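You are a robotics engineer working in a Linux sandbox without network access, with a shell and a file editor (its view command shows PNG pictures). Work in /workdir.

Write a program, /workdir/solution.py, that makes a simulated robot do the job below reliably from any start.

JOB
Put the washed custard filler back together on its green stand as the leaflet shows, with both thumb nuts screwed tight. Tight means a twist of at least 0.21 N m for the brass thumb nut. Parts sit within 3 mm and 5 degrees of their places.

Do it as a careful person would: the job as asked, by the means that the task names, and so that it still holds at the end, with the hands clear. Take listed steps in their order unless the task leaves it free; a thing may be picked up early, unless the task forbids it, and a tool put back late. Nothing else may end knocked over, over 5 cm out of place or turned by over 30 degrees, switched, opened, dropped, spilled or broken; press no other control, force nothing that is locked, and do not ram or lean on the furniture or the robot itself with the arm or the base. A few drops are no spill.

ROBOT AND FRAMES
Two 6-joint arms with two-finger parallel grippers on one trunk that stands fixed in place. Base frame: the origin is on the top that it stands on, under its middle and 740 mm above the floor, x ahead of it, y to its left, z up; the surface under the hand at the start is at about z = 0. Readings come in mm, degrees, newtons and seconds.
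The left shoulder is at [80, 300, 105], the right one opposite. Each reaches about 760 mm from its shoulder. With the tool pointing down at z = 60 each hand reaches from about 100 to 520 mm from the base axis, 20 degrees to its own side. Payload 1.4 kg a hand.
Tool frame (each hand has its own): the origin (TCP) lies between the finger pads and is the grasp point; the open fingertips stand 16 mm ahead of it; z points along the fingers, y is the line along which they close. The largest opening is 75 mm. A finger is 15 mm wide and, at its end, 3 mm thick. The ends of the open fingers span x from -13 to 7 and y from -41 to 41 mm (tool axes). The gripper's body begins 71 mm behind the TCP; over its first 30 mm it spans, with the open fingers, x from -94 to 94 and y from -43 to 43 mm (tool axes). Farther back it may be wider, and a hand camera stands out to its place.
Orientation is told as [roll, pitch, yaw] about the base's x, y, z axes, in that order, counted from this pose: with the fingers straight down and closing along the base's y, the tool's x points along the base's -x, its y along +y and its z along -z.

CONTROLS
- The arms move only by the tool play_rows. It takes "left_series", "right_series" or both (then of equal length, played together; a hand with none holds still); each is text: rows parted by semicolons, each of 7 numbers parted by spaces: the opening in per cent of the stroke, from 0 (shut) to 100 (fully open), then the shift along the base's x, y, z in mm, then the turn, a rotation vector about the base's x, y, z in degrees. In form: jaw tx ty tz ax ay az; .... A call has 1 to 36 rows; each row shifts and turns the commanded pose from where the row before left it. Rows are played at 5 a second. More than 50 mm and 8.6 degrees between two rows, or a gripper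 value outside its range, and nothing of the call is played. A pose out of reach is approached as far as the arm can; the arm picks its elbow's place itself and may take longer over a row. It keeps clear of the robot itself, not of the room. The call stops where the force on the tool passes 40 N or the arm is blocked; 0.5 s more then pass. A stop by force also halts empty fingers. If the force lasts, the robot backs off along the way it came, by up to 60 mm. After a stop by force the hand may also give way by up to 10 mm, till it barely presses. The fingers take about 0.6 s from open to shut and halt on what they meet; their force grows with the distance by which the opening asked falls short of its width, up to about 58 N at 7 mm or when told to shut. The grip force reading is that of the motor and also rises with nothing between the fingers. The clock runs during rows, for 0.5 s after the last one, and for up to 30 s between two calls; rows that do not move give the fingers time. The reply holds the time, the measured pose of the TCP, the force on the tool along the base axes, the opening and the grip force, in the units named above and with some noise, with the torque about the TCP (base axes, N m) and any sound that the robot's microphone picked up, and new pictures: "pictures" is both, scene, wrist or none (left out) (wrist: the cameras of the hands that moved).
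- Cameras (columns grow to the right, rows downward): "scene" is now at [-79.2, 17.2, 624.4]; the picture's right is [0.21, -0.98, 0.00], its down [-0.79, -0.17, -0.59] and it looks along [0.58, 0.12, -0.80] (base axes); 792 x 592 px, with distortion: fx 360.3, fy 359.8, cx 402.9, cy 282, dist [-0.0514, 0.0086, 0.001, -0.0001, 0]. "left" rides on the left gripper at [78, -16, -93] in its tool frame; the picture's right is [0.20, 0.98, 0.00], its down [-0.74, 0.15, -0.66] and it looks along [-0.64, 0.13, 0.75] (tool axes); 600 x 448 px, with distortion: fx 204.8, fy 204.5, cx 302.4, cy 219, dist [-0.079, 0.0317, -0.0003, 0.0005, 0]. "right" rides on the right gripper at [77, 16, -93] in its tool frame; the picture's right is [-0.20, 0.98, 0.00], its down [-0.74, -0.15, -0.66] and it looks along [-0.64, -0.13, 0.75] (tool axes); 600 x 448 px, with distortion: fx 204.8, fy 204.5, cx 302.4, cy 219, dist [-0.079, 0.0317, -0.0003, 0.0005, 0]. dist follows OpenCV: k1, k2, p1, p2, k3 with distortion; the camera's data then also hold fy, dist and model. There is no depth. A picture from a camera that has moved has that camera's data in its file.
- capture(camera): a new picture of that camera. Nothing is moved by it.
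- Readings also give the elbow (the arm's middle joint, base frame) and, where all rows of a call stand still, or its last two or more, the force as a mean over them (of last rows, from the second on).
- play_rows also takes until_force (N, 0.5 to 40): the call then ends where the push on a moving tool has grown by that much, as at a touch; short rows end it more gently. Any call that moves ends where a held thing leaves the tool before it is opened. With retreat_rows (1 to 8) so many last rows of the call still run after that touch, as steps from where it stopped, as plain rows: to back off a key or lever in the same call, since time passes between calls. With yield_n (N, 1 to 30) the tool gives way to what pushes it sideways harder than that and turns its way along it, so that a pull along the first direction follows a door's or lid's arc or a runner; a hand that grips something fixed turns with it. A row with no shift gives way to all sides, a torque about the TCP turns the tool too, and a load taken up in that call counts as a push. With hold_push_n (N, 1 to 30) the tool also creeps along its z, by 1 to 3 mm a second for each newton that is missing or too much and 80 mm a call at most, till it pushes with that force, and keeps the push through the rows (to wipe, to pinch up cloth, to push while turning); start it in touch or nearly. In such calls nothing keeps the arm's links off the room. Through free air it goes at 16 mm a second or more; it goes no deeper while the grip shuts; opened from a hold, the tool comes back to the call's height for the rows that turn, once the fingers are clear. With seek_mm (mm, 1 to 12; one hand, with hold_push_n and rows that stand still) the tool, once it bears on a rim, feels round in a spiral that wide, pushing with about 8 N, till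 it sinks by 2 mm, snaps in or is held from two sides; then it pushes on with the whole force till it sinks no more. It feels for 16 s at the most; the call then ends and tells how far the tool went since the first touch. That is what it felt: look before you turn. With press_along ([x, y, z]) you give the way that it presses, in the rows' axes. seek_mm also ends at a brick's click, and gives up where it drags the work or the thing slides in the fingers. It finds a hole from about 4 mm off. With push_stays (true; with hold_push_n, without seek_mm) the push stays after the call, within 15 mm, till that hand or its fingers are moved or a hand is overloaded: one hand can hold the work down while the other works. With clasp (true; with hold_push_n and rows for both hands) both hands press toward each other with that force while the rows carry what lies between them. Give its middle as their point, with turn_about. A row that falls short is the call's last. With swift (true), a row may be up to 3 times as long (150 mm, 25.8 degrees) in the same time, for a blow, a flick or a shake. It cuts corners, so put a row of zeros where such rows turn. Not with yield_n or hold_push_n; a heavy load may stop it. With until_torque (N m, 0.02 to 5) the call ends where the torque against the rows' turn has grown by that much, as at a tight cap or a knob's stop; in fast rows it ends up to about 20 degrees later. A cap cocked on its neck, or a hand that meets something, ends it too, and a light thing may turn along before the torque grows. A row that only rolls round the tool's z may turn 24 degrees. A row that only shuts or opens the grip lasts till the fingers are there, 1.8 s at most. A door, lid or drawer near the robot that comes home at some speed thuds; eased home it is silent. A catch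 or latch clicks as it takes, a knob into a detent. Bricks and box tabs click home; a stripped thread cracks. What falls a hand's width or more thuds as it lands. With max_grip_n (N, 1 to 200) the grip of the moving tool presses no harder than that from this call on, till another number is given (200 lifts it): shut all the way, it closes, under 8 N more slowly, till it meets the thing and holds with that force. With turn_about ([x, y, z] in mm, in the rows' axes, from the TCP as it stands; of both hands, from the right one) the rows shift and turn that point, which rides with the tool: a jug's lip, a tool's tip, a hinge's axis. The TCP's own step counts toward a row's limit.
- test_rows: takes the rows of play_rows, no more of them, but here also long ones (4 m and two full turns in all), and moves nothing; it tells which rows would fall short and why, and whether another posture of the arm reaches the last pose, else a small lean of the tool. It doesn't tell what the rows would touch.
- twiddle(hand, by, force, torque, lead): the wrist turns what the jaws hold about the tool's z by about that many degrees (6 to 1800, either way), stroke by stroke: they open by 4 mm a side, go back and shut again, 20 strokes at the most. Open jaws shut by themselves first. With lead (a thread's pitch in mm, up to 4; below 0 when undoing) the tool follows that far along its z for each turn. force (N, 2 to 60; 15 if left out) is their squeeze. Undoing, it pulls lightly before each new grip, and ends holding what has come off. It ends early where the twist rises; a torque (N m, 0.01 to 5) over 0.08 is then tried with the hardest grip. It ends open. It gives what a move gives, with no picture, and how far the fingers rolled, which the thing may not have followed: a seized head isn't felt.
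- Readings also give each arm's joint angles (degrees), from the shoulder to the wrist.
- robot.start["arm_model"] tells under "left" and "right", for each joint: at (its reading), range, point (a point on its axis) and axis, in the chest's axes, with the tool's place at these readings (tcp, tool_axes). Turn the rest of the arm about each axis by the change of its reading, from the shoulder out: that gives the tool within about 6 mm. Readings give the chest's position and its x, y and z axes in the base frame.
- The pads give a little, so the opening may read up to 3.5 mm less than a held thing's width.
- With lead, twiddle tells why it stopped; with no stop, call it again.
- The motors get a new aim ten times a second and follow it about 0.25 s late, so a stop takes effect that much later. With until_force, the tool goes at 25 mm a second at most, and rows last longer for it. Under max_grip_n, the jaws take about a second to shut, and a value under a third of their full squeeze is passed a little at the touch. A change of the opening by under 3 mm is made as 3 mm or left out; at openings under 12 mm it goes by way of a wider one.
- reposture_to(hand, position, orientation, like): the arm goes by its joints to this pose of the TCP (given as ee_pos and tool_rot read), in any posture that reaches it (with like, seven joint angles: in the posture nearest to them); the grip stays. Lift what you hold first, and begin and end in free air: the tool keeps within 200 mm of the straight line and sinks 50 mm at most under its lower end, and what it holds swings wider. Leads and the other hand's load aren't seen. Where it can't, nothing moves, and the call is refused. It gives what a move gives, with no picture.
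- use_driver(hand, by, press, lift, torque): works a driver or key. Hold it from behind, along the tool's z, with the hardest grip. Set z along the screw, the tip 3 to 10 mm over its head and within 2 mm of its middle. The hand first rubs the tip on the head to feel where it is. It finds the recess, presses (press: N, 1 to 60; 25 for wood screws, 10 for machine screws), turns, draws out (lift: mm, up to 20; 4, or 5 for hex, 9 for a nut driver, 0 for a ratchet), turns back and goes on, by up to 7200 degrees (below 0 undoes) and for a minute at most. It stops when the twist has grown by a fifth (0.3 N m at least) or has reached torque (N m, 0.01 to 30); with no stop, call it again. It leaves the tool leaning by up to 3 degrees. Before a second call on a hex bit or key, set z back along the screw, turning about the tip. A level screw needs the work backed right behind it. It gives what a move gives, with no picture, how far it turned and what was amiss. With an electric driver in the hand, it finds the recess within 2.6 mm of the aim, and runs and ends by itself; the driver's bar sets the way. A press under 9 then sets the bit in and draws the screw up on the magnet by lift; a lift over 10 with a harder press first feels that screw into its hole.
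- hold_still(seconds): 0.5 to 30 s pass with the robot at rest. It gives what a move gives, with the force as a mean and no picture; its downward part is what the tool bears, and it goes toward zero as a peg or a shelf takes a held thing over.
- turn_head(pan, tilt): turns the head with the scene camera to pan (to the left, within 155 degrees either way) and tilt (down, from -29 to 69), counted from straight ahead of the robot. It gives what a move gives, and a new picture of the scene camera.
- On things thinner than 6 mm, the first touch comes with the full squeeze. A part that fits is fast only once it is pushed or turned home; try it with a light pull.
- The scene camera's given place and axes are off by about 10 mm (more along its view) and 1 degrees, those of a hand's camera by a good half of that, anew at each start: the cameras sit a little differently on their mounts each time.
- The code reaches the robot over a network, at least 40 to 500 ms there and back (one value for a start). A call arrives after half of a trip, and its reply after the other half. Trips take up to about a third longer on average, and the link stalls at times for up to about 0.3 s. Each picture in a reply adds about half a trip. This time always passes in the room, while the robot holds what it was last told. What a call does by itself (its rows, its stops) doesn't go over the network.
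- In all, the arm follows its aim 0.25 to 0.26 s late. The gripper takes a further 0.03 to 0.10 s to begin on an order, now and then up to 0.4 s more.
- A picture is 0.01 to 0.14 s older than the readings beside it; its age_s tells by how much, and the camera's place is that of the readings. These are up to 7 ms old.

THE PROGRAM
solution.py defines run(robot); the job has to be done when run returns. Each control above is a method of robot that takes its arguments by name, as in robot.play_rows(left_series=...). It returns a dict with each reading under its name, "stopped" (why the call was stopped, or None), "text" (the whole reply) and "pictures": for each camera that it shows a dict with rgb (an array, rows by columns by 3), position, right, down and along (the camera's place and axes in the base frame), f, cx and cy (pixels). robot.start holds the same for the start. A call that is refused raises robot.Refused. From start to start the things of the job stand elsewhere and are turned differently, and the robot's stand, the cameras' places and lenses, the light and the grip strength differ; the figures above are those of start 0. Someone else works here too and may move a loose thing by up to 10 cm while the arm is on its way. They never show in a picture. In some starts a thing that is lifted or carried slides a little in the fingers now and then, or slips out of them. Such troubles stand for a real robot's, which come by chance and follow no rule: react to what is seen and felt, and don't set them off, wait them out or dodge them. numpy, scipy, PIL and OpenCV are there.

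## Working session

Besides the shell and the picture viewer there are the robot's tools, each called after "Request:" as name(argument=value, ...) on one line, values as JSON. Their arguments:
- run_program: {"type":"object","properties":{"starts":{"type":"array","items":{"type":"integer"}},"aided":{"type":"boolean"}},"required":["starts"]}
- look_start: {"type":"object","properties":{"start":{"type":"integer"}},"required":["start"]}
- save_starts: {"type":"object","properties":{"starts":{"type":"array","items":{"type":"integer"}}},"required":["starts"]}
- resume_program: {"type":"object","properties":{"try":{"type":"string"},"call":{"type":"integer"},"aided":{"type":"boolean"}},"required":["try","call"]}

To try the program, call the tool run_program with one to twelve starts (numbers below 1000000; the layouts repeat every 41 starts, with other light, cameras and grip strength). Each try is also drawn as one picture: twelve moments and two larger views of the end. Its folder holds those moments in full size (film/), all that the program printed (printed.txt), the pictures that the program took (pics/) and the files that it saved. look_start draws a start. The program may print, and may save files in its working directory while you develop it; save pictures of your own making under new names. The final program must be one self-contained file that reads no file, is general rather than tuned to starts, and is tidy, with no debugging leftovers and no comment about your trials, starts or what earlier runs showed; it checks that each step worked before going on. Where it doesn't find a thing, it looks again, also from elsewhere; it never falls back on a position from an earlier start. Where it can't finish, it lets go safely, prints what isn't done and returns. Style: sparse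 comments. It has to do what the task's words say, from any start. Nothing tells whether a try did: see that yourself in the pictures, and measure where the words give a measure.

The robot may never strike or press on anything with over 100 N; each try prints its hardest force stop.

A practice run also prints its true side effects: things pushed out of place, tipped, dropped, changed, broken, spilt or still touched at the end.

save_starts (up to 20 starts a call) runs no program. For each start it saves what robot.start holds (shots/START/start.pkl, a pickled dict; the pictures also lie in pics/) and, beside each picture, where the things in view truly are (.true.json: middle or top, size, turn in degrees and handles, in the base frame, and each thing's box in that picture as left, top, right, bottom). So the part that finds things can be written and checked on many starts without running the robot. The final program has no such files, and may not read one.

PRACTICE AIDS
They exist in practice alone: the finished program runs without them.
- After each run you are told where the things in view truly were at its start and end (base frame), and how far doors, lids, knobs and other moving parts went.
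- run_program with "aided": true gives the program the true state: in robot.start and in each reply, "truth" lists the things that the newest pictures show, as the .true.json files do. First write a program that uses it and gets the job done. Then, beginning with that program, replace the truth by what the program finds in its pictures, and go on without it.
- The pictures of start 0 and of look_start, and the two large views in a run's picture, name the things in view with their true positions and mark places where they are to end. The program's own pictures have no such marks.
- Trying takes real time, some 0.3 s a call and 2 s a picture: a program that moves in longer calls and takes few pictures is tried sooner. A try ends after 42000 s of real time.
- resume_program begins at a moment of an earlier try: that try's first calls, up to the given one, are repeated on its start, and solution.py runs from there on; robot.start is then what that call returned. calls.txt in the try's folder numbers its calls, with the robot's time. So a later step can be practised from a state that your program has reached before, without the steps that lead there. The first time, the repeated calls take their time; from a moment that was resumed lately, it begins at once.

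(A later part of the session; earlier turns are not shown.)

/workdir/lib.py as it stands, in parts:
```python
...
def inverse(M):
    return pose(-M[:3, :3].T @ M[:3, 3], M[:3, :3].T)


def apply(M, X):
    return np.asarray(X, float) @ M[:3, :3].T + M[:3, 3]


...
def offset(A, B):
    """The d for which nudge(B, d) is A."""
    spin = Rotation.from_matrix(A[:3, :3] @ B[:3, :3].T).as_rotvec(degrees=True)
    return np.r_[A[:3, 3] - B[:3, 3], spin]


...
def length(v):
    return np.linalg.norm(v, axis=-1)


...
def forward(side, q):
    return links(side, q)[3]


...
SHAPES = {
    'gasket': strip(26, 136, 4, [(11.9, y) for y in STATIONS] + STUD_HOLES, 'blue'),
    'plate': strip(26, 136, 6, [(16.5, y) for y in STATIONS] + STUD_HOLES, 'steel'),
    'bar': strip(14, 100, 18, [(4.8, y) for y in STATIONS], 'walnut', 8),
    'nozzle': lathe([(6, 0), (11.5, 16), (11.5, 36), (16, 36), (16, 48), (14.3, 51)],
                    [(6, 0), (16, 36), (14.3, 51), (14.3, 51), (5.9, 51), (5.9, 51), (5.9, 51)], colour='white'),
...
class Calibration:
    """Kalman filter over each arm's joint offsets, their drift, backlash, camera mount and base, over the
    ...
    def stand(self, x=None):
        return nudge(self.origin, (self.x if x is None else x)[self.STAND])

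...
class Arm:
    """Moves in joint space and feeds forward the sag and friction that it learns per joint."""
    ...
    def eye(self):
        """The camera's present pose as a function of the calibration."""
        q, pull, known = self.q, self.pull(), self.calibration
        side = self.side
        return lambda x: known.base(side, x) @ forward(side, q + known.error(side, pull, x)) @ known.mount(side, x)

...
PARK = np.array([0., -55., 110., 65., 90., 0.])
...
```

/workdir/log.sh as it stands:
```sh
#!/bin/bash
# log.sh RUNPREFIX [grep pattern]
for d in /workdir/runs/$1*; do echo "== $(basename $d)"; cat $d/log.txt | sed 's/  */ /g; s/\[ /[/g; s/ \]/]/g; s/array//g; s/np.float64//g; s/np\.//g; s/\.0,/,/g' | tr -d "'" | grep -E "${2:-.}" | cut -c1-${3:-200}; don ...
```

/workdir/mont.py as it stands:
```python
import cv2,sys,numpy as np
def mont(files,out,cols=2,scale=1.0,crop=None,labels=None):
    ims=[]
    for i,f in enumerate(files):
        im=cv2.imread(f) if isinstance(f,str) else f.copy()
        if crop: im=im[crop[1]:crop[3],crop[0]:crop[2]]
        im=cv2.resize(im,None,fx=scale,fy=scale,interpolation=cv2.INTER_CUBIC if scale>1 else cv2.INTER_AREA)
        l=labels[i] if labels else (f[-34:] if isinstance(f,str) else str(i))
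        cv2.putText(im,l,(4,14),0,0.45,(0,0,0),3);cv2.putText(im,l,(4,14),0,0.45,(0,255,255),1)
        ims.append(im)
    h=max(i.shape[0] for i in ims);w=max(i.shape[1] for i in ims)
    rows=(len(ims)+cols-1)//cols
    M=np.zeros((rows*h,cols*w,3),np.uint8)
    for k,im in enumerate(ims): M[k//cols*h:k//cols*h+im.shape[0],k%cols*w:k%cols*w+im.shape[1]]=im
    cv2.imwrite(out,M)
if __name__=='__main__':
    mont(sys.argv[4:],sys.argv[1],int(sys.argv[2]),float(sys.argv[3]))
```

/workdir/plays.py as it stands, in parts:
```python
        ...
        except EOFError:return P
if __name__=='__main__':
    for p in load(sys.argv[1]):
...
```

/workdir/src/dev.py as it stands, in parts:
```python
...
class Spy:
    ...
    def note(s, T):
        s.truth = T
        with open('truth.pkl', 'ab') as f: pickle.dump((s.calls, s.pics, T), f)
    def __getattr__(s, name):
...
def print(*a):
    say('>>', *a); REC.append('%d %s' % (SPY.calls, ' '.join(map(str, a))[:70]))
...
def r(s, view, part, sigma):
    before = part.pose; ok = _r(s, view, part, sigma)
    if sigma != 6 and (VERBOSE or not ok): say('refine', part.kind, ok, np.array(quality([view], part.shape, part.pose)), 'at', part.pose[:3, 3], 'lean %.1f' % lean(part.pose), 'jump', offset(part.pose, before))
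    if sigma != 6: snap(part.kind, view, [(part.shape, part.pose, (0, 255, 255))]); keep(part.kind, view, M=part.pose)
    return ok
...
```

```bash
cd /workdir
cat > tr.py <<'EOF'
import pickle,sys,numpy as np,glob
def load(run,f='truth.pkl'):
    f=open(glob.glob('/workdir/runs/%s*'%run)[0]+'/'+f,'rb');P=[]
    while 1:
        try:P.append(pickle.load(f))
        except EOFError:return P
if __name__=='__main__':
    # tr.py RUN name from to : true place in the stand's frame (foot) of things whose place changes
    run,name,a,b=sys.argv[1:5];S=None;seen=set();last=-1
    for c,p,T in load(run):
        for t in T:
            if 'stand' in t['name']: S=t
        for t in T:
            k=(t['name'],*t['centre'],t['tilt'])
            if name in t['name'] and k not in seen:
                seen.add(k)
                if int(a)<=c<=int(b):
                    y=np.radians(S['yaw']+90);d=np.subtract(t['centre'],S['centre'])
                    print(c,'p%d'%p,t['name'].split()[-1],[int(v) for v in t['centre']],'rel %.0f %.0f'%(d[0]*np.cos(y)+d[1]*np.sin(y),-d[0]*np.sin(y)+d[1]*np.cos(y)),'yaw %.0f tilt %.0f'%(t['yaw'],t['tilt']))
EOF
python tr.py 046_start0 plate 250 505; ls runs/046_start0/o | sed -n 130,175p | tr '\n' ' '
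```

```text
255 p77 plate [344, -260, 57] rel 29 -310 yaw -90 tilt 1
256 p78 plate [314, 50, 186] rel -1 0 yaw -90 tilt 0
257 p78 plate [316, 50, 170] rel 1 0 yaw -90 tilt 1
258 p78 plate [315, 50, 170] rel 0 0 yaw -90 tilt 1
259 p78 plate [315, 51, 173] rel 0 1 yaw -90 tilt 0
260 p78 plate [314, 51, 175] rel -1 1 yaw -90 tilt 0
262 p79 plate [314, 51, 169] rel -1 1 yaw -90 tilt 1
263 p79 plate [315, 50, 179] rel 0 0 yaw -90 tilt 1
264 p79 plate [315, 51, 174] rel 0 1 yaw -90 tilt 0
265 p79 plate [313, 51, 173] rel -2 1 yaw -90 tilt 0
266 p79 plate [315, 50, 174] rel 0 0 yaw -90 tilt 0
269 p80 plate [315, 50, 174] rel 0 0 yaw -90 tilt 1
270 p80 plate [314, 51, 173] rel -1 1 yaw -90 tilt 0
271 p80 plate [315, 51, 175] rel 0 1 yaw -90 tilt 1
272 p80 plate [315, 52, 174] rel 0 2 yaw -90 tilt 1
274 p81 plate [313, 50, 173] rel -2 0 yaw -90 tilt 0
275 p81 plate [314, 50, 173] rel -1 0 yaw -90 tilt 0
276 p81 plate [314, 50, 173] rel -1 0 yaw -90 tilt 1
277 p81 plate [314, 51, 175] rel -1 1 yaw -90 tilt 1
279 p82 plate [314, 52, 171] rel -1 2 yaw -90 tilt 1
280 p82 plate [314, 53, 179] rel -1 3 yaw -90 tilt 1
281 p82 plate [316, 52, 174] rel 1 2 yaw -90 tilt 1
282 p82 plate [315, 49, 174] rel 0 -1 yaw -90 tilt 1
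283 p82 plate [315, 51, 173] rel 0 1 yaw -90 tilt 1
285 p83 plate [315, 51, 169] rel 0 1 yaw -90 tilt 1
286 p83 plate [316, 53, 180] rel 1 3 yaw -90 tilt 1
287 p83 plate [313, 51, 175] rel -2 1 yaw -90 tilt 0
288 p83 plate [313, 50, 174] rel -2 0 yaw -90 tilt 0
289 p83 plate [313, 50, 173] rel -2 0 yaw -90 tilt 1
290 p83 plate [313, 51, 174] rel -2 1 yaw -90 tilt 0
292 p84 plate [313, 50, 175] rel -2 0 yaw -89 tilt 1
293 p84 plate [312, 51, 173] rel -3 1 yaw -90 tilt 1
294 p84 plate [312, 51, 175] rel -3 1 yaw -90 tilt 1
295 p84 plate [313, 50, 174] rel -2 0 yaw -90 tilt 1
297 p85 plate [312, 50, 174] rel -3 0 yaw -90 tilt 0
298 p85 plate [313, 52, 174] rel -2 2 yaw -90 tilt 0
299 p85 plate [312, 51, 174] rel -3 1 yaw -90 tilt 0
300 p85 plate [312, 51, 174] rel -3 1 yaw -90 tilt 1
302 p86 plate [311, 51, 171] rel -4 1 yaw -90 tilt 1
303 p86 plate [312, 53, 179] rel -3 3 yaw -90 tilt 1
304 p86 plate [313, 53, 173] rel -2 3 yaw -90 tilt 1
305 p86 plate [313, 52, 173] rel -2 2 yaw -90 tilt 1
306 p86 plate [313, 52, 174] rel -2 2 yaw -90 tilt 1
307 p86 plate [313, 54, 175] rel -2 4 yaw -90 tilt 1
309 p87 plate [312, 52, 172] rel -3 2 yaw -90 tilt 0
310 p87 plate [313, 53, 176] rel -2 3 yaw -90 tilt 1
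312 p87 plate [311, 53, 174] rel -4 3 yaw -90 tilt 1
314 p88 plate [313, 52, 173] rel -2 2 yaw -90 tilt 0
315 p88 plate [312, 53, 174] rel -3 3 yaw -90 tilt 0
317 p89 plate [312, 52, 171] rel -3 2 yaw -90 tilt 1
318 p89 plate [313, 54, 179] rel -2 4 yaw -90 tilt 1
319 p89 plate [311, 51, 175] rel -4 1 yaw -89 tilt 1
320 p89 plate [313, 51, 174] rel -2 1 yaw -90 tilt 1
321 p89 plate [313, 51, 173] rel -2 1 yaw -90 tilt 1
322 p89 plate [312, 50, 173] rel -3 0 yaw -90 tilt 1
324 p90 plate [314, 50, 166] rel -1 0 yaw -90 tilt 1
325 p90 plate [312, 51, 178] rel -3 1 yaw -90 tilt 1
326 p90 plate [315, 54, 175] rel 0 4 yaw -90 tilt 1
327 p90 plate [314, 54, 174] rel -1 4 yaw -90 tilt 1
330 p91 plate [313, 53, 171] rel -2 3 yaw -90 tilt 1
331 p91 plate [314, 55, 178] rel -1 5 yaw -90 tilt 1
332 p91 plate [310, 49, 175] rel -5 -1 yaw -90 tilt 1
333 p91 plate [310, 50, 175] rel -5 0 yaw -90 tilt 1
334 p91 plate [309, 50, 174] rel -6 0 yaw -90 tilt 1
336 p92 plate [310, 50, 174] rel -5 0 yaw -90 tilt 1
337 p92 plate [312, 50, 171] rel -3 0 yaw -90 tilt 1
338 p92 plate [312, 49, 178] rel -3 -1 yaw -90 tilt 1
339 p92 plate [315, 50, 175] rel 0 0 yaw -90 tilt 1
340 p92 plate [313, 49, 174] rel -2 -1 yaw -90 tilt 1
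341 p92 plate [313, 49, 173] rel -2 -1 yaw -89 tilt 1
342 p92 plate [314, 49, 176] rel -1 -1 yaw -90 tilt 1
345 p93 plate [313, 51, 175] rel -2 1 yaw -89 tilt 1
347 p94 plate [314, 50, 174] rel -1 0 yaw -90 tilt 1
348 p94 plate [313, 51, 170] rel -2 1 yaw -89 tilt 1
349 p94 plate [315, 50, 177] rel 0 0 yaw -90 tilt 1
350 p94 plate [310, 55, 175] rel -5 5 yaw -90 tilt 1
351 p94 plate [309, 54, 174] rel -6 4 yaw -90 tilt 1
352 p94 plate [310, 54, 174] rel -5 4 yaw -90 tilt 1
353 p94 plate [309, 53, 173] rel -6 3 yaw -90 tilt 1
354 p95 plate [309, 54, 173] rel -6 4 yaw -90 tilt 1
358 p96 plate [309, 53, 171] rel -6 3 yaw -90 tilt 2
359 p96 plate [310, 53, 178] rel -5 3 yaw -90 tilt 1
360 p96 plate [309, 53, 178] rel -6 3 yaw -90 tilt 1
361 p96 plate [309, 51, 212] rel -6 1 yaw -90 tilt 2
362 p97 plate [313, 52, 184] rel -2 2 yaw -90 tilt 2
363 p97 plate [310, 51, 174] rel -5 1 yaw -89 tilt 1
364 p97 plate [313, 54, 173] rel -2 4 yaw -90 tilt 0
365 p97 plate [311, 52, 173] rel -4 2 yaw -90 tilt 1
368 p98 plate [312, 51, 173] rel -3 1 yaw -90 tilt 0
369 p98 plate [311, 52, 175] rel -4 2 yaw -90 tilt 1
370 p98 plate [313, 52, 175] rel -2 2 yaw -90 tilt 0
371 p98 plate [311, 51, 172] rel -4 1 yaw -89 tilt 0
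373 p99 plate [312, 53, 175] rel -3 3 yaw -90 tilt 1
378 p100 plate [312, 51, 171] rel -3 1 yaw -90 tilt 1
379 p100 plate [312, 50, 179] rel -3 0 yaw -90 tilt 1
388 p102 plate [313, 52, 171] rel -2 2 yaw -90 tilt 1
389 p102 plate [313, 51, 179] rel -2 1 yaw -90 tilt 1
390 p102 plate [314, 51, 173] rel -1 1 yaw -90 tilt 1
391 p102 plate [314, 52, 173] rel -1 2 yaw -90 tilt 1
393 p103 plate [314, 53, 171] rel -1 3 yaw -90 tilt 1
394 p103 plate [313, 51, 180] rel -2 1 yaw -90 tilt 1
395 p103 plate [311, 52, 174] rel -4 2 yaw -90 tilt 1
398 p103 plate [311, 51, 173] rel -4 1 yaw -90 tilt 1
400 p104 plate [312, 51, 172] rel -3 1 yaw -90 tilt 0
401 p104 plate [311, 50, 173] rel -4 0 yaw -90 tilt 0
402 p104 plate [312, 51, 181] rel -3 1 yaw -90 tilt 1
403 p104 plate [311, 52, 171] rel -4 2 yaw -90 tilt 0
406 p105 plate [311, 51, 173] rel -4 1 yaw -90 tilt 0
407 p105 plate [312, 51, 176] rel -3 1 yaw -90 tilt 0
410 p106 plate [312, 53, 171] rel -3 3 yaw -90 tilt 1
411 p106 plate [311, 50, 183] rel -4 0 yaw -90 tilt 1
413 p106 plate [312, 53, 178] rel -3 3 yaw -90 tilt 1
414 p106 plate [313, 53, 175] rel -2 3 yaw -90 tilt 1
417 p107 plate [315, 55, 171] rel 0 5 yaw -90 tilt 1
418 p107 plate [313, 52, 181] rel -2 2 yaw -90 tilt 1
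421 p107 plate [314, 50, 172] rel -1 0 yaw -90 tilt 1
425 p108 plate [313, 49, 180] rel -2 -1 yaw -90 tilt 1
426 p108 plate [315, 53, 174] rel 0 3 yaw -90 tilt 1
427 p108 plate [315, 53, 172] rel 0 3 yaw -90 tilt 0
430 p109 plate [314, 54, 181] rel -1 4 yaw -90 tilt 1
431 p109 plate [314, 51, 172] rel -1 1 yaw -90 tilt 1
432 p109 plate [310, 50, 173] rel -5 0 yaw -90 tilt 1
435 p110 plate [310, 47, 181] rel -5 -3 yaw -90 tilt 1
436 p110 plate [314, 48, 174] rel -1 -2 yaw -90 tilt 1
439 p111 plate [315, 50, 158] rel 0 0 yaw -90 tilt 1
440 p111 plate [315, 51, 153] rel 0 1 yaw -90 tilt 1
442 p111 plate [315, 51, 153] rel 0 1 yaw -90 tilt 0
454 p117 plate [314, 49, 206] rel -1 -1 yaw -90 tilt 3
455 p118 plate [311, 50, 181] rel -4 0 yaw -90 tilt 1
456 p118 plate [313, 52, 176] rel -2 2 yaw -90 tilt 1
458 p118 plate [312, 52, 173] rel -3 2 yaw -90 tilt 1
461 p119 plate [313, 51, 176] rel -2 1 yaw -90 tilt 1
467 p120 plate [313, 51, 178] rel -2 1 yaw -90 tilt 1
468 p120 plate [313, 51, 177] rel -2 1 yaw -90 tilt 1
472 p121 plate [313, 53, 183] rel -2 3 yaw -90 tilt 1
474 p121 plate [314, 51, 171] rel -1 1 yaw -90 tilt 1
476 p121 plate [314, 51, 170] rel -1 1 yaw -90 tilt 1
478 p122 plate [314, 51, 159] rel -1 1 yaw -90 tilt 1
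495 p128 plate [315, 51, 193] rel 0 1 yaw -90 tilt 0
496 p129 plate [313, 51, 180] rel -2 1 yaw -90 tilt 0
497 p129 plate [315, 50, 173] rel 0 0 yaw -90 tilt 1
499 p130 plate [315, 51, 156] rel 0 1 yaw -90 tilt 1
500 p130 plate [315, 50, 149] rel 0 0 yaw -90 tilt 1
502 p130 plate [315, 51, 149] rel 0 1 yaw -90 tilt 0
090_held.jpg 091_held.jpg 092_held.jpg 093_held.jpg 094_held.jpg 095_held.jpg 096_held.jpg 097_held.jpg 098_held.jpg 099_held.jpg 100_held.jpg 101_held.jpg 102_held.jpg 103_held.jpg 104_held.jpg 105_held.jpg 106_held.jpg 107_held.jpg 108_held.jpg 109_held.jpg 110_held.jpg 111_held.jpg 112_seat.jpg 113_seat.jpg 113_stand.jpg 114_seat.jpg 114_stand.jpg 115_plate.jpg 117_plate.jpg 118_held.jpg 119_held.jpg 120_held.jpg 121_held.jpg 122_held.jpg 123_seat.jpg 124_seat.jpg 124_stand.jpg 125_seat.jpg 125_stand.jpg 126_plate.jpg 128_plate.jpg 129_held.jpg 130_held.jpg 131_seat.jpg 132_nut.jpg 132_stand.jpg 
```

```bash
cd /workdir && d=runs/046_start0/o; python mont.py /tmp/m.png 2 0.9 $d/078_held.jpg $d/079_held.jpg $d/100_held.jpg $d/130_held.jpg
```

```text
(no output)
```

View /tmp/m.png

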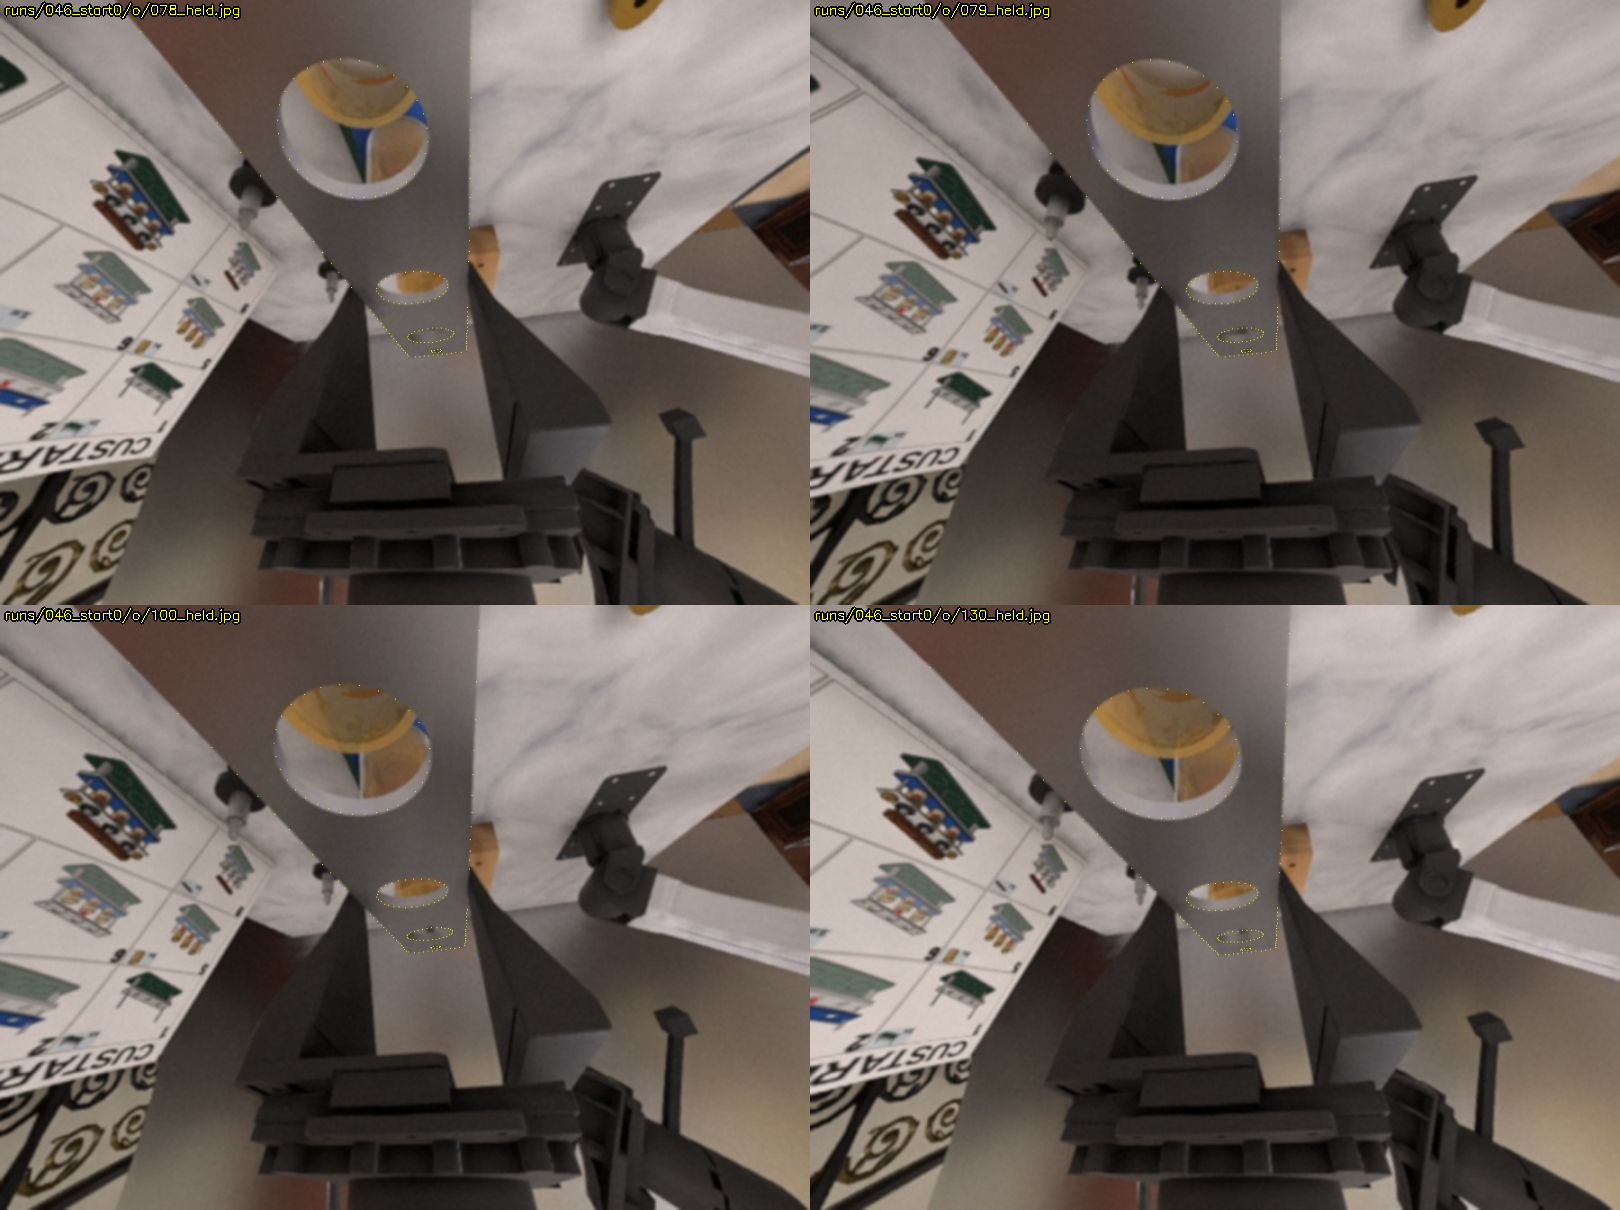

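```bash
cd /workdir && cat > acc.py <<'EOF'
import sys,glob,pickle,os
from tr import load
from lib import *
np.set_printoptions(precision=1,suppress=True,linewidth=200)
run,kind=sys.argv[1:3];a,b=(map(int,sys.argv[3:5]) if sys.argv[3:] else (0,9999))
d=glob.glob('/workdir/runs/%s*'%run)[0];ck=pickle.load(open(d+'/ck_gasket.pkl','rb'));c=Calibration();c.__dict__.update(ck['cal']);S=c.stand()
P={p['call']:p for p in load(run,'plays.pkl')};TS={};s=None
for n,p,T in load(run):
    s=next((t for t in T if 'stand' in t['name']),s);TS[n]=s
for f in sorted(glob.glob(d+'/v/*held_%s*'%kind)):
    v=pickle.load(open(f,'rb'));k=f.split('_')[-1][:-4]
    if not a<=v['call']<=b: continue
    X=apply(v['M'],SHAPES[k].centre);e=apply(inverse(S),X);s=TS[v['call']]
    ts=[t for t in v['truth'] if t['name'].endswith(k)]
    if not ts: continue
    t=min(ts,key=lambda t:length(t['centre']-X));r=S[:3,:3].T@(np.array(t['centre'])-[*s['centre'][:2],0]);p=P[v['call']]
    print(v['call'],os.path.basename(f)[:3],k,'est',e,'true',r,'err',e-r,'up',np.degrees((inverse(S)@v['M'])[:2,2]),t['tilt'],'G' if os.path.exists(d+'/o/'+os.path.basename(f)[:3]+'_stand.jpg') else '-',(p['aim']-p['q'])/Arm.SLACK)
EOF
python acc.py 046_start0 plate | awk 'NR<14 || NR%3==0'
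```

```text
256 078 plate est [ -1.7  -0.1 187.1] true [ -1.  -0. 186.] err [-0.7 -0.1  1.1] up [-0.1  0.2] 0 - [ 0.7  0.6 -1.1  0.3  0.2  0.8]
261 079 plate est [ -0.3   0.5 176. ] true [ -1.   1. 175.] err [ 0.7 -0.5  1. ] up [ 0.  -0.1] 0 - [ 1.6 -2.3  0.7 -1.5  1.1  0.9]
268 080 plate est [  0.5   0.1 175. ] true [ -0.   0. 174.] err [0.5 0.1 1. ] up [ 0.3 -0.3] 0 - [ 1.8 -2.4  0.8 -1.4  1.1  0.9]
273 081 plate est [  0.5   1.7 175. ] true [ -0.   2. 174.] err [ 0.5 -0.3  1. ] up [-0.   0.2] 1 - [ 1.6 -2.9  1.5 -1.8  0.9  1. ]
278 082 plate est [ -0.5   1.2 176.2] true [ -1.   1. 175.] err [0.5 0.2 1.2] up [-0.7 -0.1] 1 - [ 1.3 -2.6  1.1 -1.6  0.6  1.3]
284 083 plate est [  1.2   0.7 174.5] true [ -0.   1. 173.] err [ 1.3 -0.3  1.5] up [0.1 0.4] 1 - [ 1.7 -2.8  1.2 -1.5  0.9  1.2]
291 084 plate est [ -0.2   0.2 175.6] true [ -2.   1. 174.] err [ 1.8 -0.8  1.6] up [ 0.1 -0.3] 0 - [ 2.6 -3.   1.5 -1.8  1.4  1.5]
296 085 plate est [ -0.3  -0.8 174.6] true [ -2.  -0. 174.] err [ 1.7 -0.7  0.6] up [-0.1 -0. ] 1 - [ 2.8 -2.8  1.2 -1.7  1.2  1.8]
301 086 plate est [ -0.2  -0.7 175.7] true [ -3.   1. 175.] err [ 2.8 -1.7  0.7] up [-0.2  0.2] 1 - [ 3.1 -3.   1.8 -2.4  1.1  2. ]
308 087 plate est [  0.8   3.2 175.7] true [ -2.   4. 175.] err [ 2.9 -0.8  0.7] up [-0.1  0.6] 1 - [ 3.  -3.   1.6 -2.   0.9  1.9]
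313 088 plate est [ -2.1   2.1 175.1] true [ -4.   3. 174.] err [ 1.9 -0.8  1.1] up [-0.4  0.1] 1 - [ 2.7 -2.6  1.1 -1.8  0.8  1.8]
316 089 plate est [ -0.3   1.8 175.5] true [ -3.   3. 174.] err [ 2.7 -1.2  1.5] up [ 0.  -0.2] 0 - [ 3.4 -2.5  0.8 -1.4  1.2  1.9]
323 090 plate est [ -0.4  -1.3 174.4] true [ -3.  -0. 173.] err [ 2.6 -1.2  1.4] up [-0.1  0.7] 1 - [ 3.2 -2.5  0.7 -1.5  0.6  1.8]
336 092 plate est [ -2.9  -1.3 174.9] true [ -5.  -0. 174.] err [ 2.2 -1.2  0.9] up [-0.4  0.7] 1 - [ 3.4 -2.1  0.3 -1.2  0.9  1.9]
354 095 plate est [ -3.8   2.1 174.8] true [ -6.    3.9 173. ] err [ 2.3 -1.8  1.8] up [0. 0.] 1 - [ 3.1 -1.6  0.1 -1.4  0.4  1.4]
367 098 plate est [  0.5   0.7 174.9] true [ -2.   2. 174.] err [ 2.5 -1.3  0.9] up [ 0. -0.] 0 - [ 3.3 -1.9  0.4 -1.9  0.8  1.5]
384 101 plate est [ -1.3  -0.  173.9] true [ -3.   1. 173.] err [ 1.7 -1.   0.9] up [-0.3  0.3] 1 - [ 2.4 -0.4 -1.5 -0.6 -0.2  1. ]
399 104 plate est [ -2.7  -0.2 174.8] true [ -4.   1. 173.] err [ 1.3 -1.1  1.8] up [0.1 0.6] 1 - [ 2.4 -0.2 -1.9 -0.4 -0.1  1.1]
416 107 plate est [ -0.2   1.4 176. ] true [ -2.   3. 175.] err [ 1.8 -1.6  1. ] up [-0.   0.6] 1 - [ 2.4  0.7 -1.8 -0.8 -0.4  0.6]
433 110 plate est [ -2.6  -1.  174.5] true [ -5.  -0. 173.] err [ 2.4 -1.   1.5] up [0.3 0.3] 1 - [ 3.1  0.3 -1.7 -0.6  0.1  0.7]
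460 119 plate est [ -1.3   0.2 175.3] true [ -3.   1. 174.] err [ 1.7 -0.8  1.3] up [-0.2  0.1] 1 - [ 2.4  0.7 -2.8 -0.1 -0.2  0.5]
477 122 plate est [ -0.1   0.3 171.8] true [ -1.   1. 170.] err [ 0.9 -0.7  1.8] up [-0.1  0.1] 1 - [ 1.7  1.7 -3.2  0.6 -0.7  0.3]
```

```bash
cd /workdir && cat > drift.py <<'EOF'
import sys
from tr import load
from lib import *
np.set_printoptions(precision=1,suppress=True,linewidth=200)
def tau(p):
    s,q=p['side'],p['q'];M=forward(s,q);J=np.array([offset(forward(s,q+.01*e),M) for e in np.eye(6)])/.01
    return -(np.degrees(J[:,:3])@p['force']/1000+J[:,3:]@p['moment'])
if __name__=='__main__':
  prev=None
  for p in load(sys.argv[1],'plays.pkl'):
    if int(sys.argv[2])<=p['call']<=int(sys.argv[3]):
        cmd=p['q']+tau(p)/Arm.STIFFNESS;s=p['side']
        if p['call']%int(sys.argv[4])==0: print(p['call'],s,p['held'],'tau/K',tau(p)/Arm.STIFFNESS,'aim-cmd',p['aim']-cmd,'cart',offset(forward(s,p['aim']),forward(s,cmd)),p['q'].round())
EOF
python drift.py 046_start0 246 505 7; sed -n 256,259p runs/046_start0/calls.txt
```

```text
252 -1 None tau/K [-0.   0.2  0.1 -0.8  0.5 -0.1] aim-cmd [0.5 0.4 0.8 0.2 0.2 0.8] cart [-6.8  1.5 -5.5 -0.2  1.7 -0.3] [  0.   3. 121.  52.  63. -88.]
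259 -1 plate tau/K [ 0.4  0.1  0.7  5.9 -0.8  1.9] aim-cmd [ 0.2 -2.7  0.3 -7.2  1.4 -1.1] cart [17.8 17.9 24.1  6.9 -7.4  0.6] [ 52.  25.  59.  72.  73. -33.]
266 -1 plate tau/K [ 0.2 -0.   0.7  7.3 -0.3  1.8] aim-cmd [ 0.3 -2.7  0.7 -8.9  0.7 -0.9] cart [18.8 24.3 23.8  8.3 -7.5  0.9] [ 52.  25.  59.  72.  73. -33.]
273 -1 plate tau/K [-0.1  0.   0.7  6.8  0.6  1.3] aim-cmd [ 0.7 -3.1  1.1 -8.4 -0.  -0.4] cart [12.3 23.8 24.   8.2 -6.4  1.1] [ 53.  25.  58.  72.  74. -33.]
280 -1 plate tau/K [-0.4 -1.2 -1.7 -9.5  0.3 -1.8] aim-cmd [ 0.3  1.   1.7  9.3 -1.2  2.7] cart [-30.2 -26.6 -32.1  -8.6   9.8  -1.3] [ 52.  26.  56.  74.  73. -33.]
287 -1 plate tau/K [0.1 0.1 0.7 6.5 0.  1.8] aim-cmd [ 0.6 -3.3  1.5 -8.4  0.7 -0.6] cart [13.5 21.3 23.6  7.8 -7.   0.9] [ 52.  24.  60.  71.  73. -33.]
294 -1 plate tau/K [ 0.4 -0.1  0.6  6.  -1.2  2.2] aim-cmd [ 0.4 -2.9  1.3 -7.8  1.8 -0.6] cart [17.  17.7 21.1  6.6 -7.3  0.2] [ 53.  24.  60.  71.  73. -33.]
301 -1 plate tau/K [ 0.5  0.   0.8  7.1 -1.2  2.5] aim-cmd [ 0.6 -3.2  1.4 -9.3  1.9 -0.8] cart [18.9 22.7 23.4  7.9 -8.4  0.5] [ 53.  24.  59.  72.  73. -33.]
308 -1 plate tau/K [ 0.  -0.3  0.5  6.8 -0.1  1.9] aim-cmd [ 1.  -2.9  1.4 -8.6  0.8 -0.3] cart [12.  24.3 21.5  7.7 -6.7  0.9] [ 53.  25.  58.  72.  73. -33.]
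315 -1 plate tau/K [-0.  -0.3  0.6  7.6  0.   2.2] aim-cmd [ 1.2 -2.4  0.5 -9.   0.7 -0.6] cart [14.  28.8 22.9  8.4 -7.3  1.4] [ 53.  24.  60.  71.  73. -33.]
322 -1 plate tau/K [ 0.2  0.1  0.7  6.3 -0.3  1.7] aim-cmd [ 1.  -2.8  0.2 -7.6  0.9 -0.1] cart [11.7 23.6 25.8  7.6 -6.9  0.7] [ 52.  23.  62.  70.  73. -33.]
329 -1 plate tau/K [ 0.4 -0.1  0.6  5.6 -1.3  1.7] aim-cmd [ 0.8 -2.4  0.2 -6.9  2.  -0. ] cart [13.6 18.6 23.   6.2 -6.9 -0. ] [ 52.  23.  61.  69.  73. -33.]
336 -1 plate tau/K [ 0.5 -0.   0.7  6.1 -1.2  1.9] aim-cmd [ 0.7 -2.2 -0.3 -7.1  1.8 -0.3] cart [15.8 21.1 23.8  6.7 -7.2  0.3] [ 53.  22.  63.  69.  73. -33.]
343 -1 plate tau/K [ 0.3 -0.3  0.5  6.5 -1.   1.6] aim-cmd [ 1.  -1.9  0.3 -8.1  1.6  0. ] cart [15.2 24.6 20.2  6.9 -7.1  0.3] [ 52.  22.  63.  69.  72. -33.]
350 -1 plate tau/K [ 0.3 -0.2  0.6  6.4 -0.7  1.7] aim-cmd [ 0.9 -2.2  0.5 -8.2  1.2 -0.5] cart [14.4 24.6 21.5  7.3 -7.   0.8] [ 53.  22.  63.  68.  72. -32.]
357 -1 plate tau/K [ 0.2 -0.1  0.5  5.2 -0.6  1.5] aim-cmd [ 1.  -1.7 -0.1 -6.7  1.  -0.3] cart [11.2 22.1 20.4  6.3 -5.9  0.8] [ 53.  21.  65.  67.  72. -33.]
364 -1 plate tau/K [ 0.2 -0.2  0.6  6.5 -0.4  1.4] aim-cmd [ 0.9 -2.   0.1 -8.3  0.8 -0.2] cart [14.7 25.9 22.9  7.6 -6.9  0.7] [ 52.  21.  64.  67.  71. -33.]
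371 -1 plate tau/K [ 0.5 -0.2  0.6  6.1 -1.5  2.2] aim-cmd [ 0.4 -1.2 -1.1 -7.4  1.6 -1. ] cart [21.  23.4 22.   6.8 -7.6  0.5] [ 52.  20.  66.  66.  71. -33.]
378 -1 plate tau/K [ 0.2  0.6  1.1  5.8 -0.7  1.3] aim-cmd [ 0.7 -0.8 -1.6 -7.   0.5 -0.9] cart [17.2 26.7 22.8  7.2 -6.6  1.2] [ 52.  19.  68.  64.  71. -33.]
385 -1 plate tau/K [ 0.3  0.1  0.7  6.  -0.6  1.9] aim-cmd [ 0.8 -0.9 -2.  -7.   0.9 -0.8] cart [17.6 27.1 25.4  7.4 -7.2  1.1] [ 51.  21.  65.  66.  70. -33.]
392 -1 plate tau/K [ 0.  -0.3  0.5  6.  -0.   1.8] aim-cmd [ 1.  -0.6 -1.9 -6.9  0.2 -0.8] cart [14.6 28.7 23.1  7.3 -6.4  1.6] [ 51.  21.  65.  66.  70. -33.]
399 -1 plate tau/K [ 0.  -0.4  0.5  6.4  0.1  1.5] aim-cmd [ 0.8  0.2 -2.8 -6.8 -0.1 -0.6] cart [16.8 31.  22.6  7.5 -6.   1.4] [ 51.  20.  67.  65.  70. -33.]
406 -1 plate tau/K [ 0.5 -0.4  0.1  2.8 -1.9  1.6] aim-cmd [ 0.3  0.5 -2.7 -3.3  1.7 -0.9] cart [16.  14.9 14.9  3.4 -5.   0.2] [ 51.  19.  68.  64.  70. -33.]
413 -1 plate tau/K [ 0.1  0.1  0.5  4.  -0.2  0.8] aim-cmd [ 0.7  0.7 -2.7 -4.7  0.1 -0.1] cart [12.6 23.9 16.8  5.3 -4.3  0.7] [ 51.  20.  67.  65.  70. -33.]
420 -1 plate tau/K [ 0.5  0.2  0.5  3.  -1.3  1. ] aim-cmd [ 0.4  0.4 -2.2 -4.2  1.1 -0.3] cart [15.  17.8 14.8  4.1 -4.7  0.1] [ 51.  19.  68.  64.  69. -34.]
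427 -1 plate tau/K [ 0.3  0.   0.6  5.1 -0.9  1.7] aim-cmd [ 0.7  0.7 -3.  -5.8  0.9 -1. ] cart [18.8 26.7 19.1  5.9 -6.3  1.1] [ 51.  19.  68.  63.  69. -33.]
434 -1 plate tau/K [ 0.   0.7  1.1  5.3 -0.3  1.1] aim-cmd [ 0.6  0.3 -2.5 -6.1 -0.4 -0.9] cart [16.1 27.8 20.6  6.6 -5.5  1.6] [ 51.  16.  74.  59.  69. -33.]
441 -1 plate tau/K [ 0.2  0.2  0.3  1.2 -0.7  0.3] aim-cmd [ 0.7  1.1 -3.1 -1.8  0.2  0.1] cart [ 7.4 16.5 13.7  2.9 -2.5  0.5] [ 50.  16.  78.  55.  69. -33.]
448 -1 None tau/K [-0.   0.5  1.1  7.4  0.5  0.9] aim-cmd [ 0.3  0.8 -4.5 -6.5 -1.9 -1.5] cart [19.1 34.  26.5  9.1 -5.9  2.4] [ 51.  23.  59.  70.  69. -34.]
455 -1 plate tau/K [ 0.4 -0.5 -0.2  0.2 -1.2  0.1] aim-cmd [ 0.6  2.5 -3.7 -0.1  1.1 -0.6] cart [ 8.1 11.8  1.8  0.4 -2.   0.6] [ 51.  21.  63.  69.  71. -33.]
462 -1 plate tau/K [ 0.5 -0.2  0.3  4.  -1.4  2.1] aim-cmd [ 0.3  1.2 -4.1 -3.8  1.2 -1.8] cart [19.6 21.2 17.6  4.6 -5.9  1.2] [ 52.  21.  65.  67.  71. -33.]
469 -1 plate tau/K [ 0.2 -0.3  0.2  3.1 -0.5  1. ] aim-cmd [ 0.5  2.4 -4.4 -2.5  0.2 -0.8] cart [13.5 21.8  9.5  3.4 -3.4  1.1] [ 51.  21.  64.  67.  70. -33.]
476 -1 plate tau/K [-0.1  0.1  0.5  4.2  0.4  0.9] aim-cmd [ 0.7  1.7 -4.5 -3.7 -0.8 -0.7] cart [12.8 27.3 16.7  5.5 -3.8  1.6] [ 51.  22.  65.  67.  71. -33.]
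483 -1 None tau/K [-0.   0.4  0.9  4.4 -0.2 -0.4] aim-cmd [ 0.6 -0.3 -1.1 -6.5  0.7  0.4] cart [11.5 23.1 23.5  6.7 -4.4 -0.2] [ 59.  -3.  92.  51. 114.  47.]
490 -1 None tau/K [-0.1  0.3  0.9  5.6  0.4  1.2] aim-cmd [-0.   0.8 -4.5 -4.6 -2.  -1. ] cart [17.2 28.6 24.7  7.6 -4.4  1.6] [ 51.  20.  70.  63.  70. -33.]
497 -1 plate tau/K [ 0.3 -0.4  0.6  7.5 -1.1  2.6] aim-cmd [ 0.3  1.2 -4.8 -6.8  0.9 -2.4] cart [28.  32.7 24.5  7.6 -8.2  1.9] [ 51.  20.  67.  65.  71. -33.]
504 -1 None tau/K [-0.   0.2  0.4  1.3  0.2 -0.1] aim-cmd [12.  -0.3  0.1 -2.7  9.4  5.2] cart [ 5.1  9.4  7.8  0.4 -2.3  1.2] [-12. -54. 105.  64.  78.  -3.]
256 713.7 s play_rows
257 716.7 s play_rows
258 719.5 s play_rows
259 722.3 s play_rows
```

```bash
cd /workdir && cat > /tmp/d.py <<'EOF'
from drift import *
for run in ('046_start0','046_start3'):
  for p in load(run,'plays.pkl'):
    if abs(p['q']-PARK).max()<16: s=p['side'];print(p['call'],s,offset(forward(s,p['aim']),forward(s,p['q'])),p['ok'])
    elif not p['ok'] and p['call']<600: print(p['call'],'stop')
EOF
PYTHONPATH=. python /tmp/d.py | head -60
cat > solution.py <<'EOF'
import numpy as np
np.set_printoptions(precision=2,suppress=True,linewidth=200)
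def run(robot):
    def play(rows):
        return robot.play_rows(right_series=';'.join('100 '+' '.join('%.4f'%v for v in r) for r in rows))
    Z=np.zeros(6)
    def ref(tag):
        d=np.array([10,10,10,3,3,3.]);r=play([d,Z,Z]+[-d/5]*5+[Z]*2);print(tag,np.array(r['right_ee_pos']),np.array(r['right_tool_rot']),r['stopped'])
    play([[0,0,10,0,-5,0]]*5);ref('start');ref('again')
    for name,d in (('x.04',[.04,0,0,0,0,0]),('x.14',[.14,0,0,0,0,0]),('x.4',[.4,0,0,0,0,0]),('r.04',[0,0,0,0,0,.04]),('r.04+x1',[1,0,0,0,0,.04]),('r.14',[0,0,0,0,0,.14]),('x.04+r.2',[.04,0,0,0,0,.2])):
        d=np.array(d)
        for k in range(2): play([d]*35+[-35*d])
        ref(name)
    for k in range(20): play([Z])
    ref('still')
    d=np.array([3,2,1,1,.5,.3])
    for k in range(10): play([d]);play([-d])
    ref('calls')
    for k in range(10): play([d,d,d,Z]+[-d*.6]*5+[Z])
    ref('pattern')
EOF
```

```text
Traceback (most recent call last):
  File "/tmp/d.py", line 1, in <module>
    from drift import *
  File "/workdir/drift.py", line 3, in <module>
    from lib import *
  File "/workdir/lib.py", line 10, in <module>
    import cv2
ModuleNotFoundError: No module named 'cv2'
```

```bash
cd /workdir && cat > py <<'EOF'
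#!/bin/bash
cd /workdir; PYTHONPATH=/workdir:$PYTHONPATH python "$@"
EOF
chmod +x py; ./py /tmp/d.py | head -50
```

```text
1 1 [ 2.4 -0.8 -0.6  0.1 -0.8 -0.5] True
2 -1 [ 2.2 -0.5 -0.9  0.1 -0.8 -0.8] True
10 1 [ 2.3 -1.7  0.   0.2 -0.7 -1. ] True
16 -1 [-5.3 -2.3  3.9 -1.1 -0.1 -0.1] True
55 -1 [ 0.3 -0.7  1.3  0.2 -0.7 -0.6] True
186 1 [-1.4 -1.9 -2.4 -0.6 -0.7 -0.1] True
205 -1 [ 1.1  0.  -0.6  0.4 -0.7 -0.6] True
247 1 [-1.3 -3.  -1.1  0.  -0.6 -0.9] True
504 -1 [ 3.1  9.   0.7  0.6 -0.4  1. ] True
523 1 [-1.3 -3.  -0.1  0.  -0.8 -0.8] True
823 -1 [ 3.2 -1.9  0.8  1.2 -0.5 -1.9] True
882 1 [-0.9 -4.6  0.9  0.5 -1.6 -1.1] True
917 -1 [ 1.2 -2.5 -1.1  1.6 -0.7 -1.7] True
1 1 [ 2.5 -0.8  0.4  0.5 -0.6 -0.5] True
2 -1 [ 1.   1.   0.3  0.1 -1.   0.1] True
9 1 [-1.8  2.3 -4.7  0.9  1.3  0.2] True
15 -1 [ 3.8 -3.1  0.8 -0.8 -0.8 -0.2] True
54 -1 [-3.  -0.1 -7.8 -0.1  1.3  0.3] True
368 1 [ 0.1 -3.5  3.1  1.3 -1.4 -1.7] True
434 -1 [ 6.   1.2  1.1 -0.3 -0.8  0.6] True
2017 1 [-14.6   8.9   2.2   0.9   0.1  -0.3] True
2158 1 [-11.5   8.2   4.5   1.1  -0.5  -0.6] True
2280 1 [-10.8   9.    4.6   1.   -0.5  -0.6] True
2291 1 [-13.3   7.9   7.9   1.4  -0.4  -1.4] True
2794 -1 [ 5.5  7.3 -8.6 -1.4  1.3 -0.2] True
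```

Request:
run_program(starts=[0], aided=true)

```text
start 0: the program ran to its end; ended at 213 s after 77 calls; force stops 0; side effects: none; picture: runs/047_start0/film.png
truly, at the start (base frame, mm): custard filler stand middle [315.0, 50.0, 84.0], turned -90.0 degrees; white nozzle middle [408.0, 368.0, 26.0], turned 17.0 degrees; white nozzle middle [209.0, 99.0, 26.0], turned -172.0 degrees; white nozzle middle [131.0, 104.0, 26.0], turned -152.0 degrees; blue gasket middle [255.0, -260.0, 18.0], turned -90.0 degrees; red valve middle [245.0, 420.0, 42.0], turned -90.0 degrees; red valve middle [245.0, 350.0, 42.0], turned -90.0 degrees; red valve middle [245.0, 280.0, 42.0], turned -90.0 degrees; amber barrel middle [355.0, 473.0, 31.0], turned 30.0 degrees; amber barrel middle [208.0, 32.0, 31.0], turned 175.0 degrees; amber barrel middle [167.0, 487.0, 31.0], turned -76.0 degrees; clamp plate middle [345.0, -260.0, 19.0], turned -90.0 degrees; wooden push bar middle [460.0, -266.0, 21.0], turned 52.0 degrees; black piston middle [490.0, -60.0, 44.0], turned -4.0 degrees; black piston middle [452.0, 250.0, 44.0], turned -57.0 degrees; black piston middle [461.0, 91.0, 44.0], turned 20.0 degrees
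truly, at the end (base frame, mm): custard filler stand middle [315.0, 50.0, 84.0], turned -90.0 degrees; white nozzle middle [408.0, 368.0, 26.0], turned 17.0 degrees; white nozzle middle [209.0, 99.0, 26.0], turned -172.0 degrees; white nozzle middle [131.0, 104.0, 26.0], turned -152.0 degrees; blue gasket middle [255.0, -260.0, 18.0], turned -90.0 degrees; red valve middle [245.0, 420.0, 42.0], turned -90.0 degrees; red valve middle [245.0, 350.0, 42.0], turned -90.0 degrees; red valve middle [245.0, 280.0, 42.0], turned -90.0 degrees; amber barrel middle [355.0, 473.0, 31.0], turned 30.0 degrees; amber barrel middle [208.0, 32.0, 31.0], turned 175.0 degrees; amber barrel middle [167.0, 487.0, 31.0], turned -76.0 degrees; clamp plate middle [345.0, -260.0, 19.0], turned -90.0 degrees; wooden push bar middle [460.0, -266.0, 21.0], turned 52.0 degrees; black piston middle [490.0, -60.0, 44.0], turned -4.0 degrees; black piston middle [452.0, 250.0, 44.0], turned -57.0 degrees; black piston middle [461.0, 91.0, 44.0], turned 20.0 degrees
start [ 399.5 -293.1  167.9] [  1.5 -22.5   0.1] None
again [ 398.6 -293.5  166.8] [  1.4 -22.4   0.2] None
x.04 [ 394.8 -293.4  168.3] [  1.4 -22.5   0.2] None
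x.14 [ 392.8 -293.4  167.7] [  1.6 -22.5   0.1] None
x.4 [ 392.6 -293.3  168.5] [  1.4 -22.5   0.3] None
r.04 [ 393.1 -293.2  167.3] [  1.4 -22.4   0.2] None
r.04+x1 [ 393.2 -293.5  168.8] [  1.4 -22.5   0.4] None
r.14 [ 393.4 -293.   169. ] [  1.5 -22.6   0.2] None
x.04+r.2 [ 389.7 -293.6  167.7] [  1.3 -22.5   0.1] None
still [ 390.2 -293.5  168.4] [  1.3 -22.5   0.2] None
calls [ 390.8 -293.2  167.7] [  1.5 -22.5   0.2] None
pattern [ 389.6 -293.3  167.7] [  1.3 -22.6   0.3] None
```

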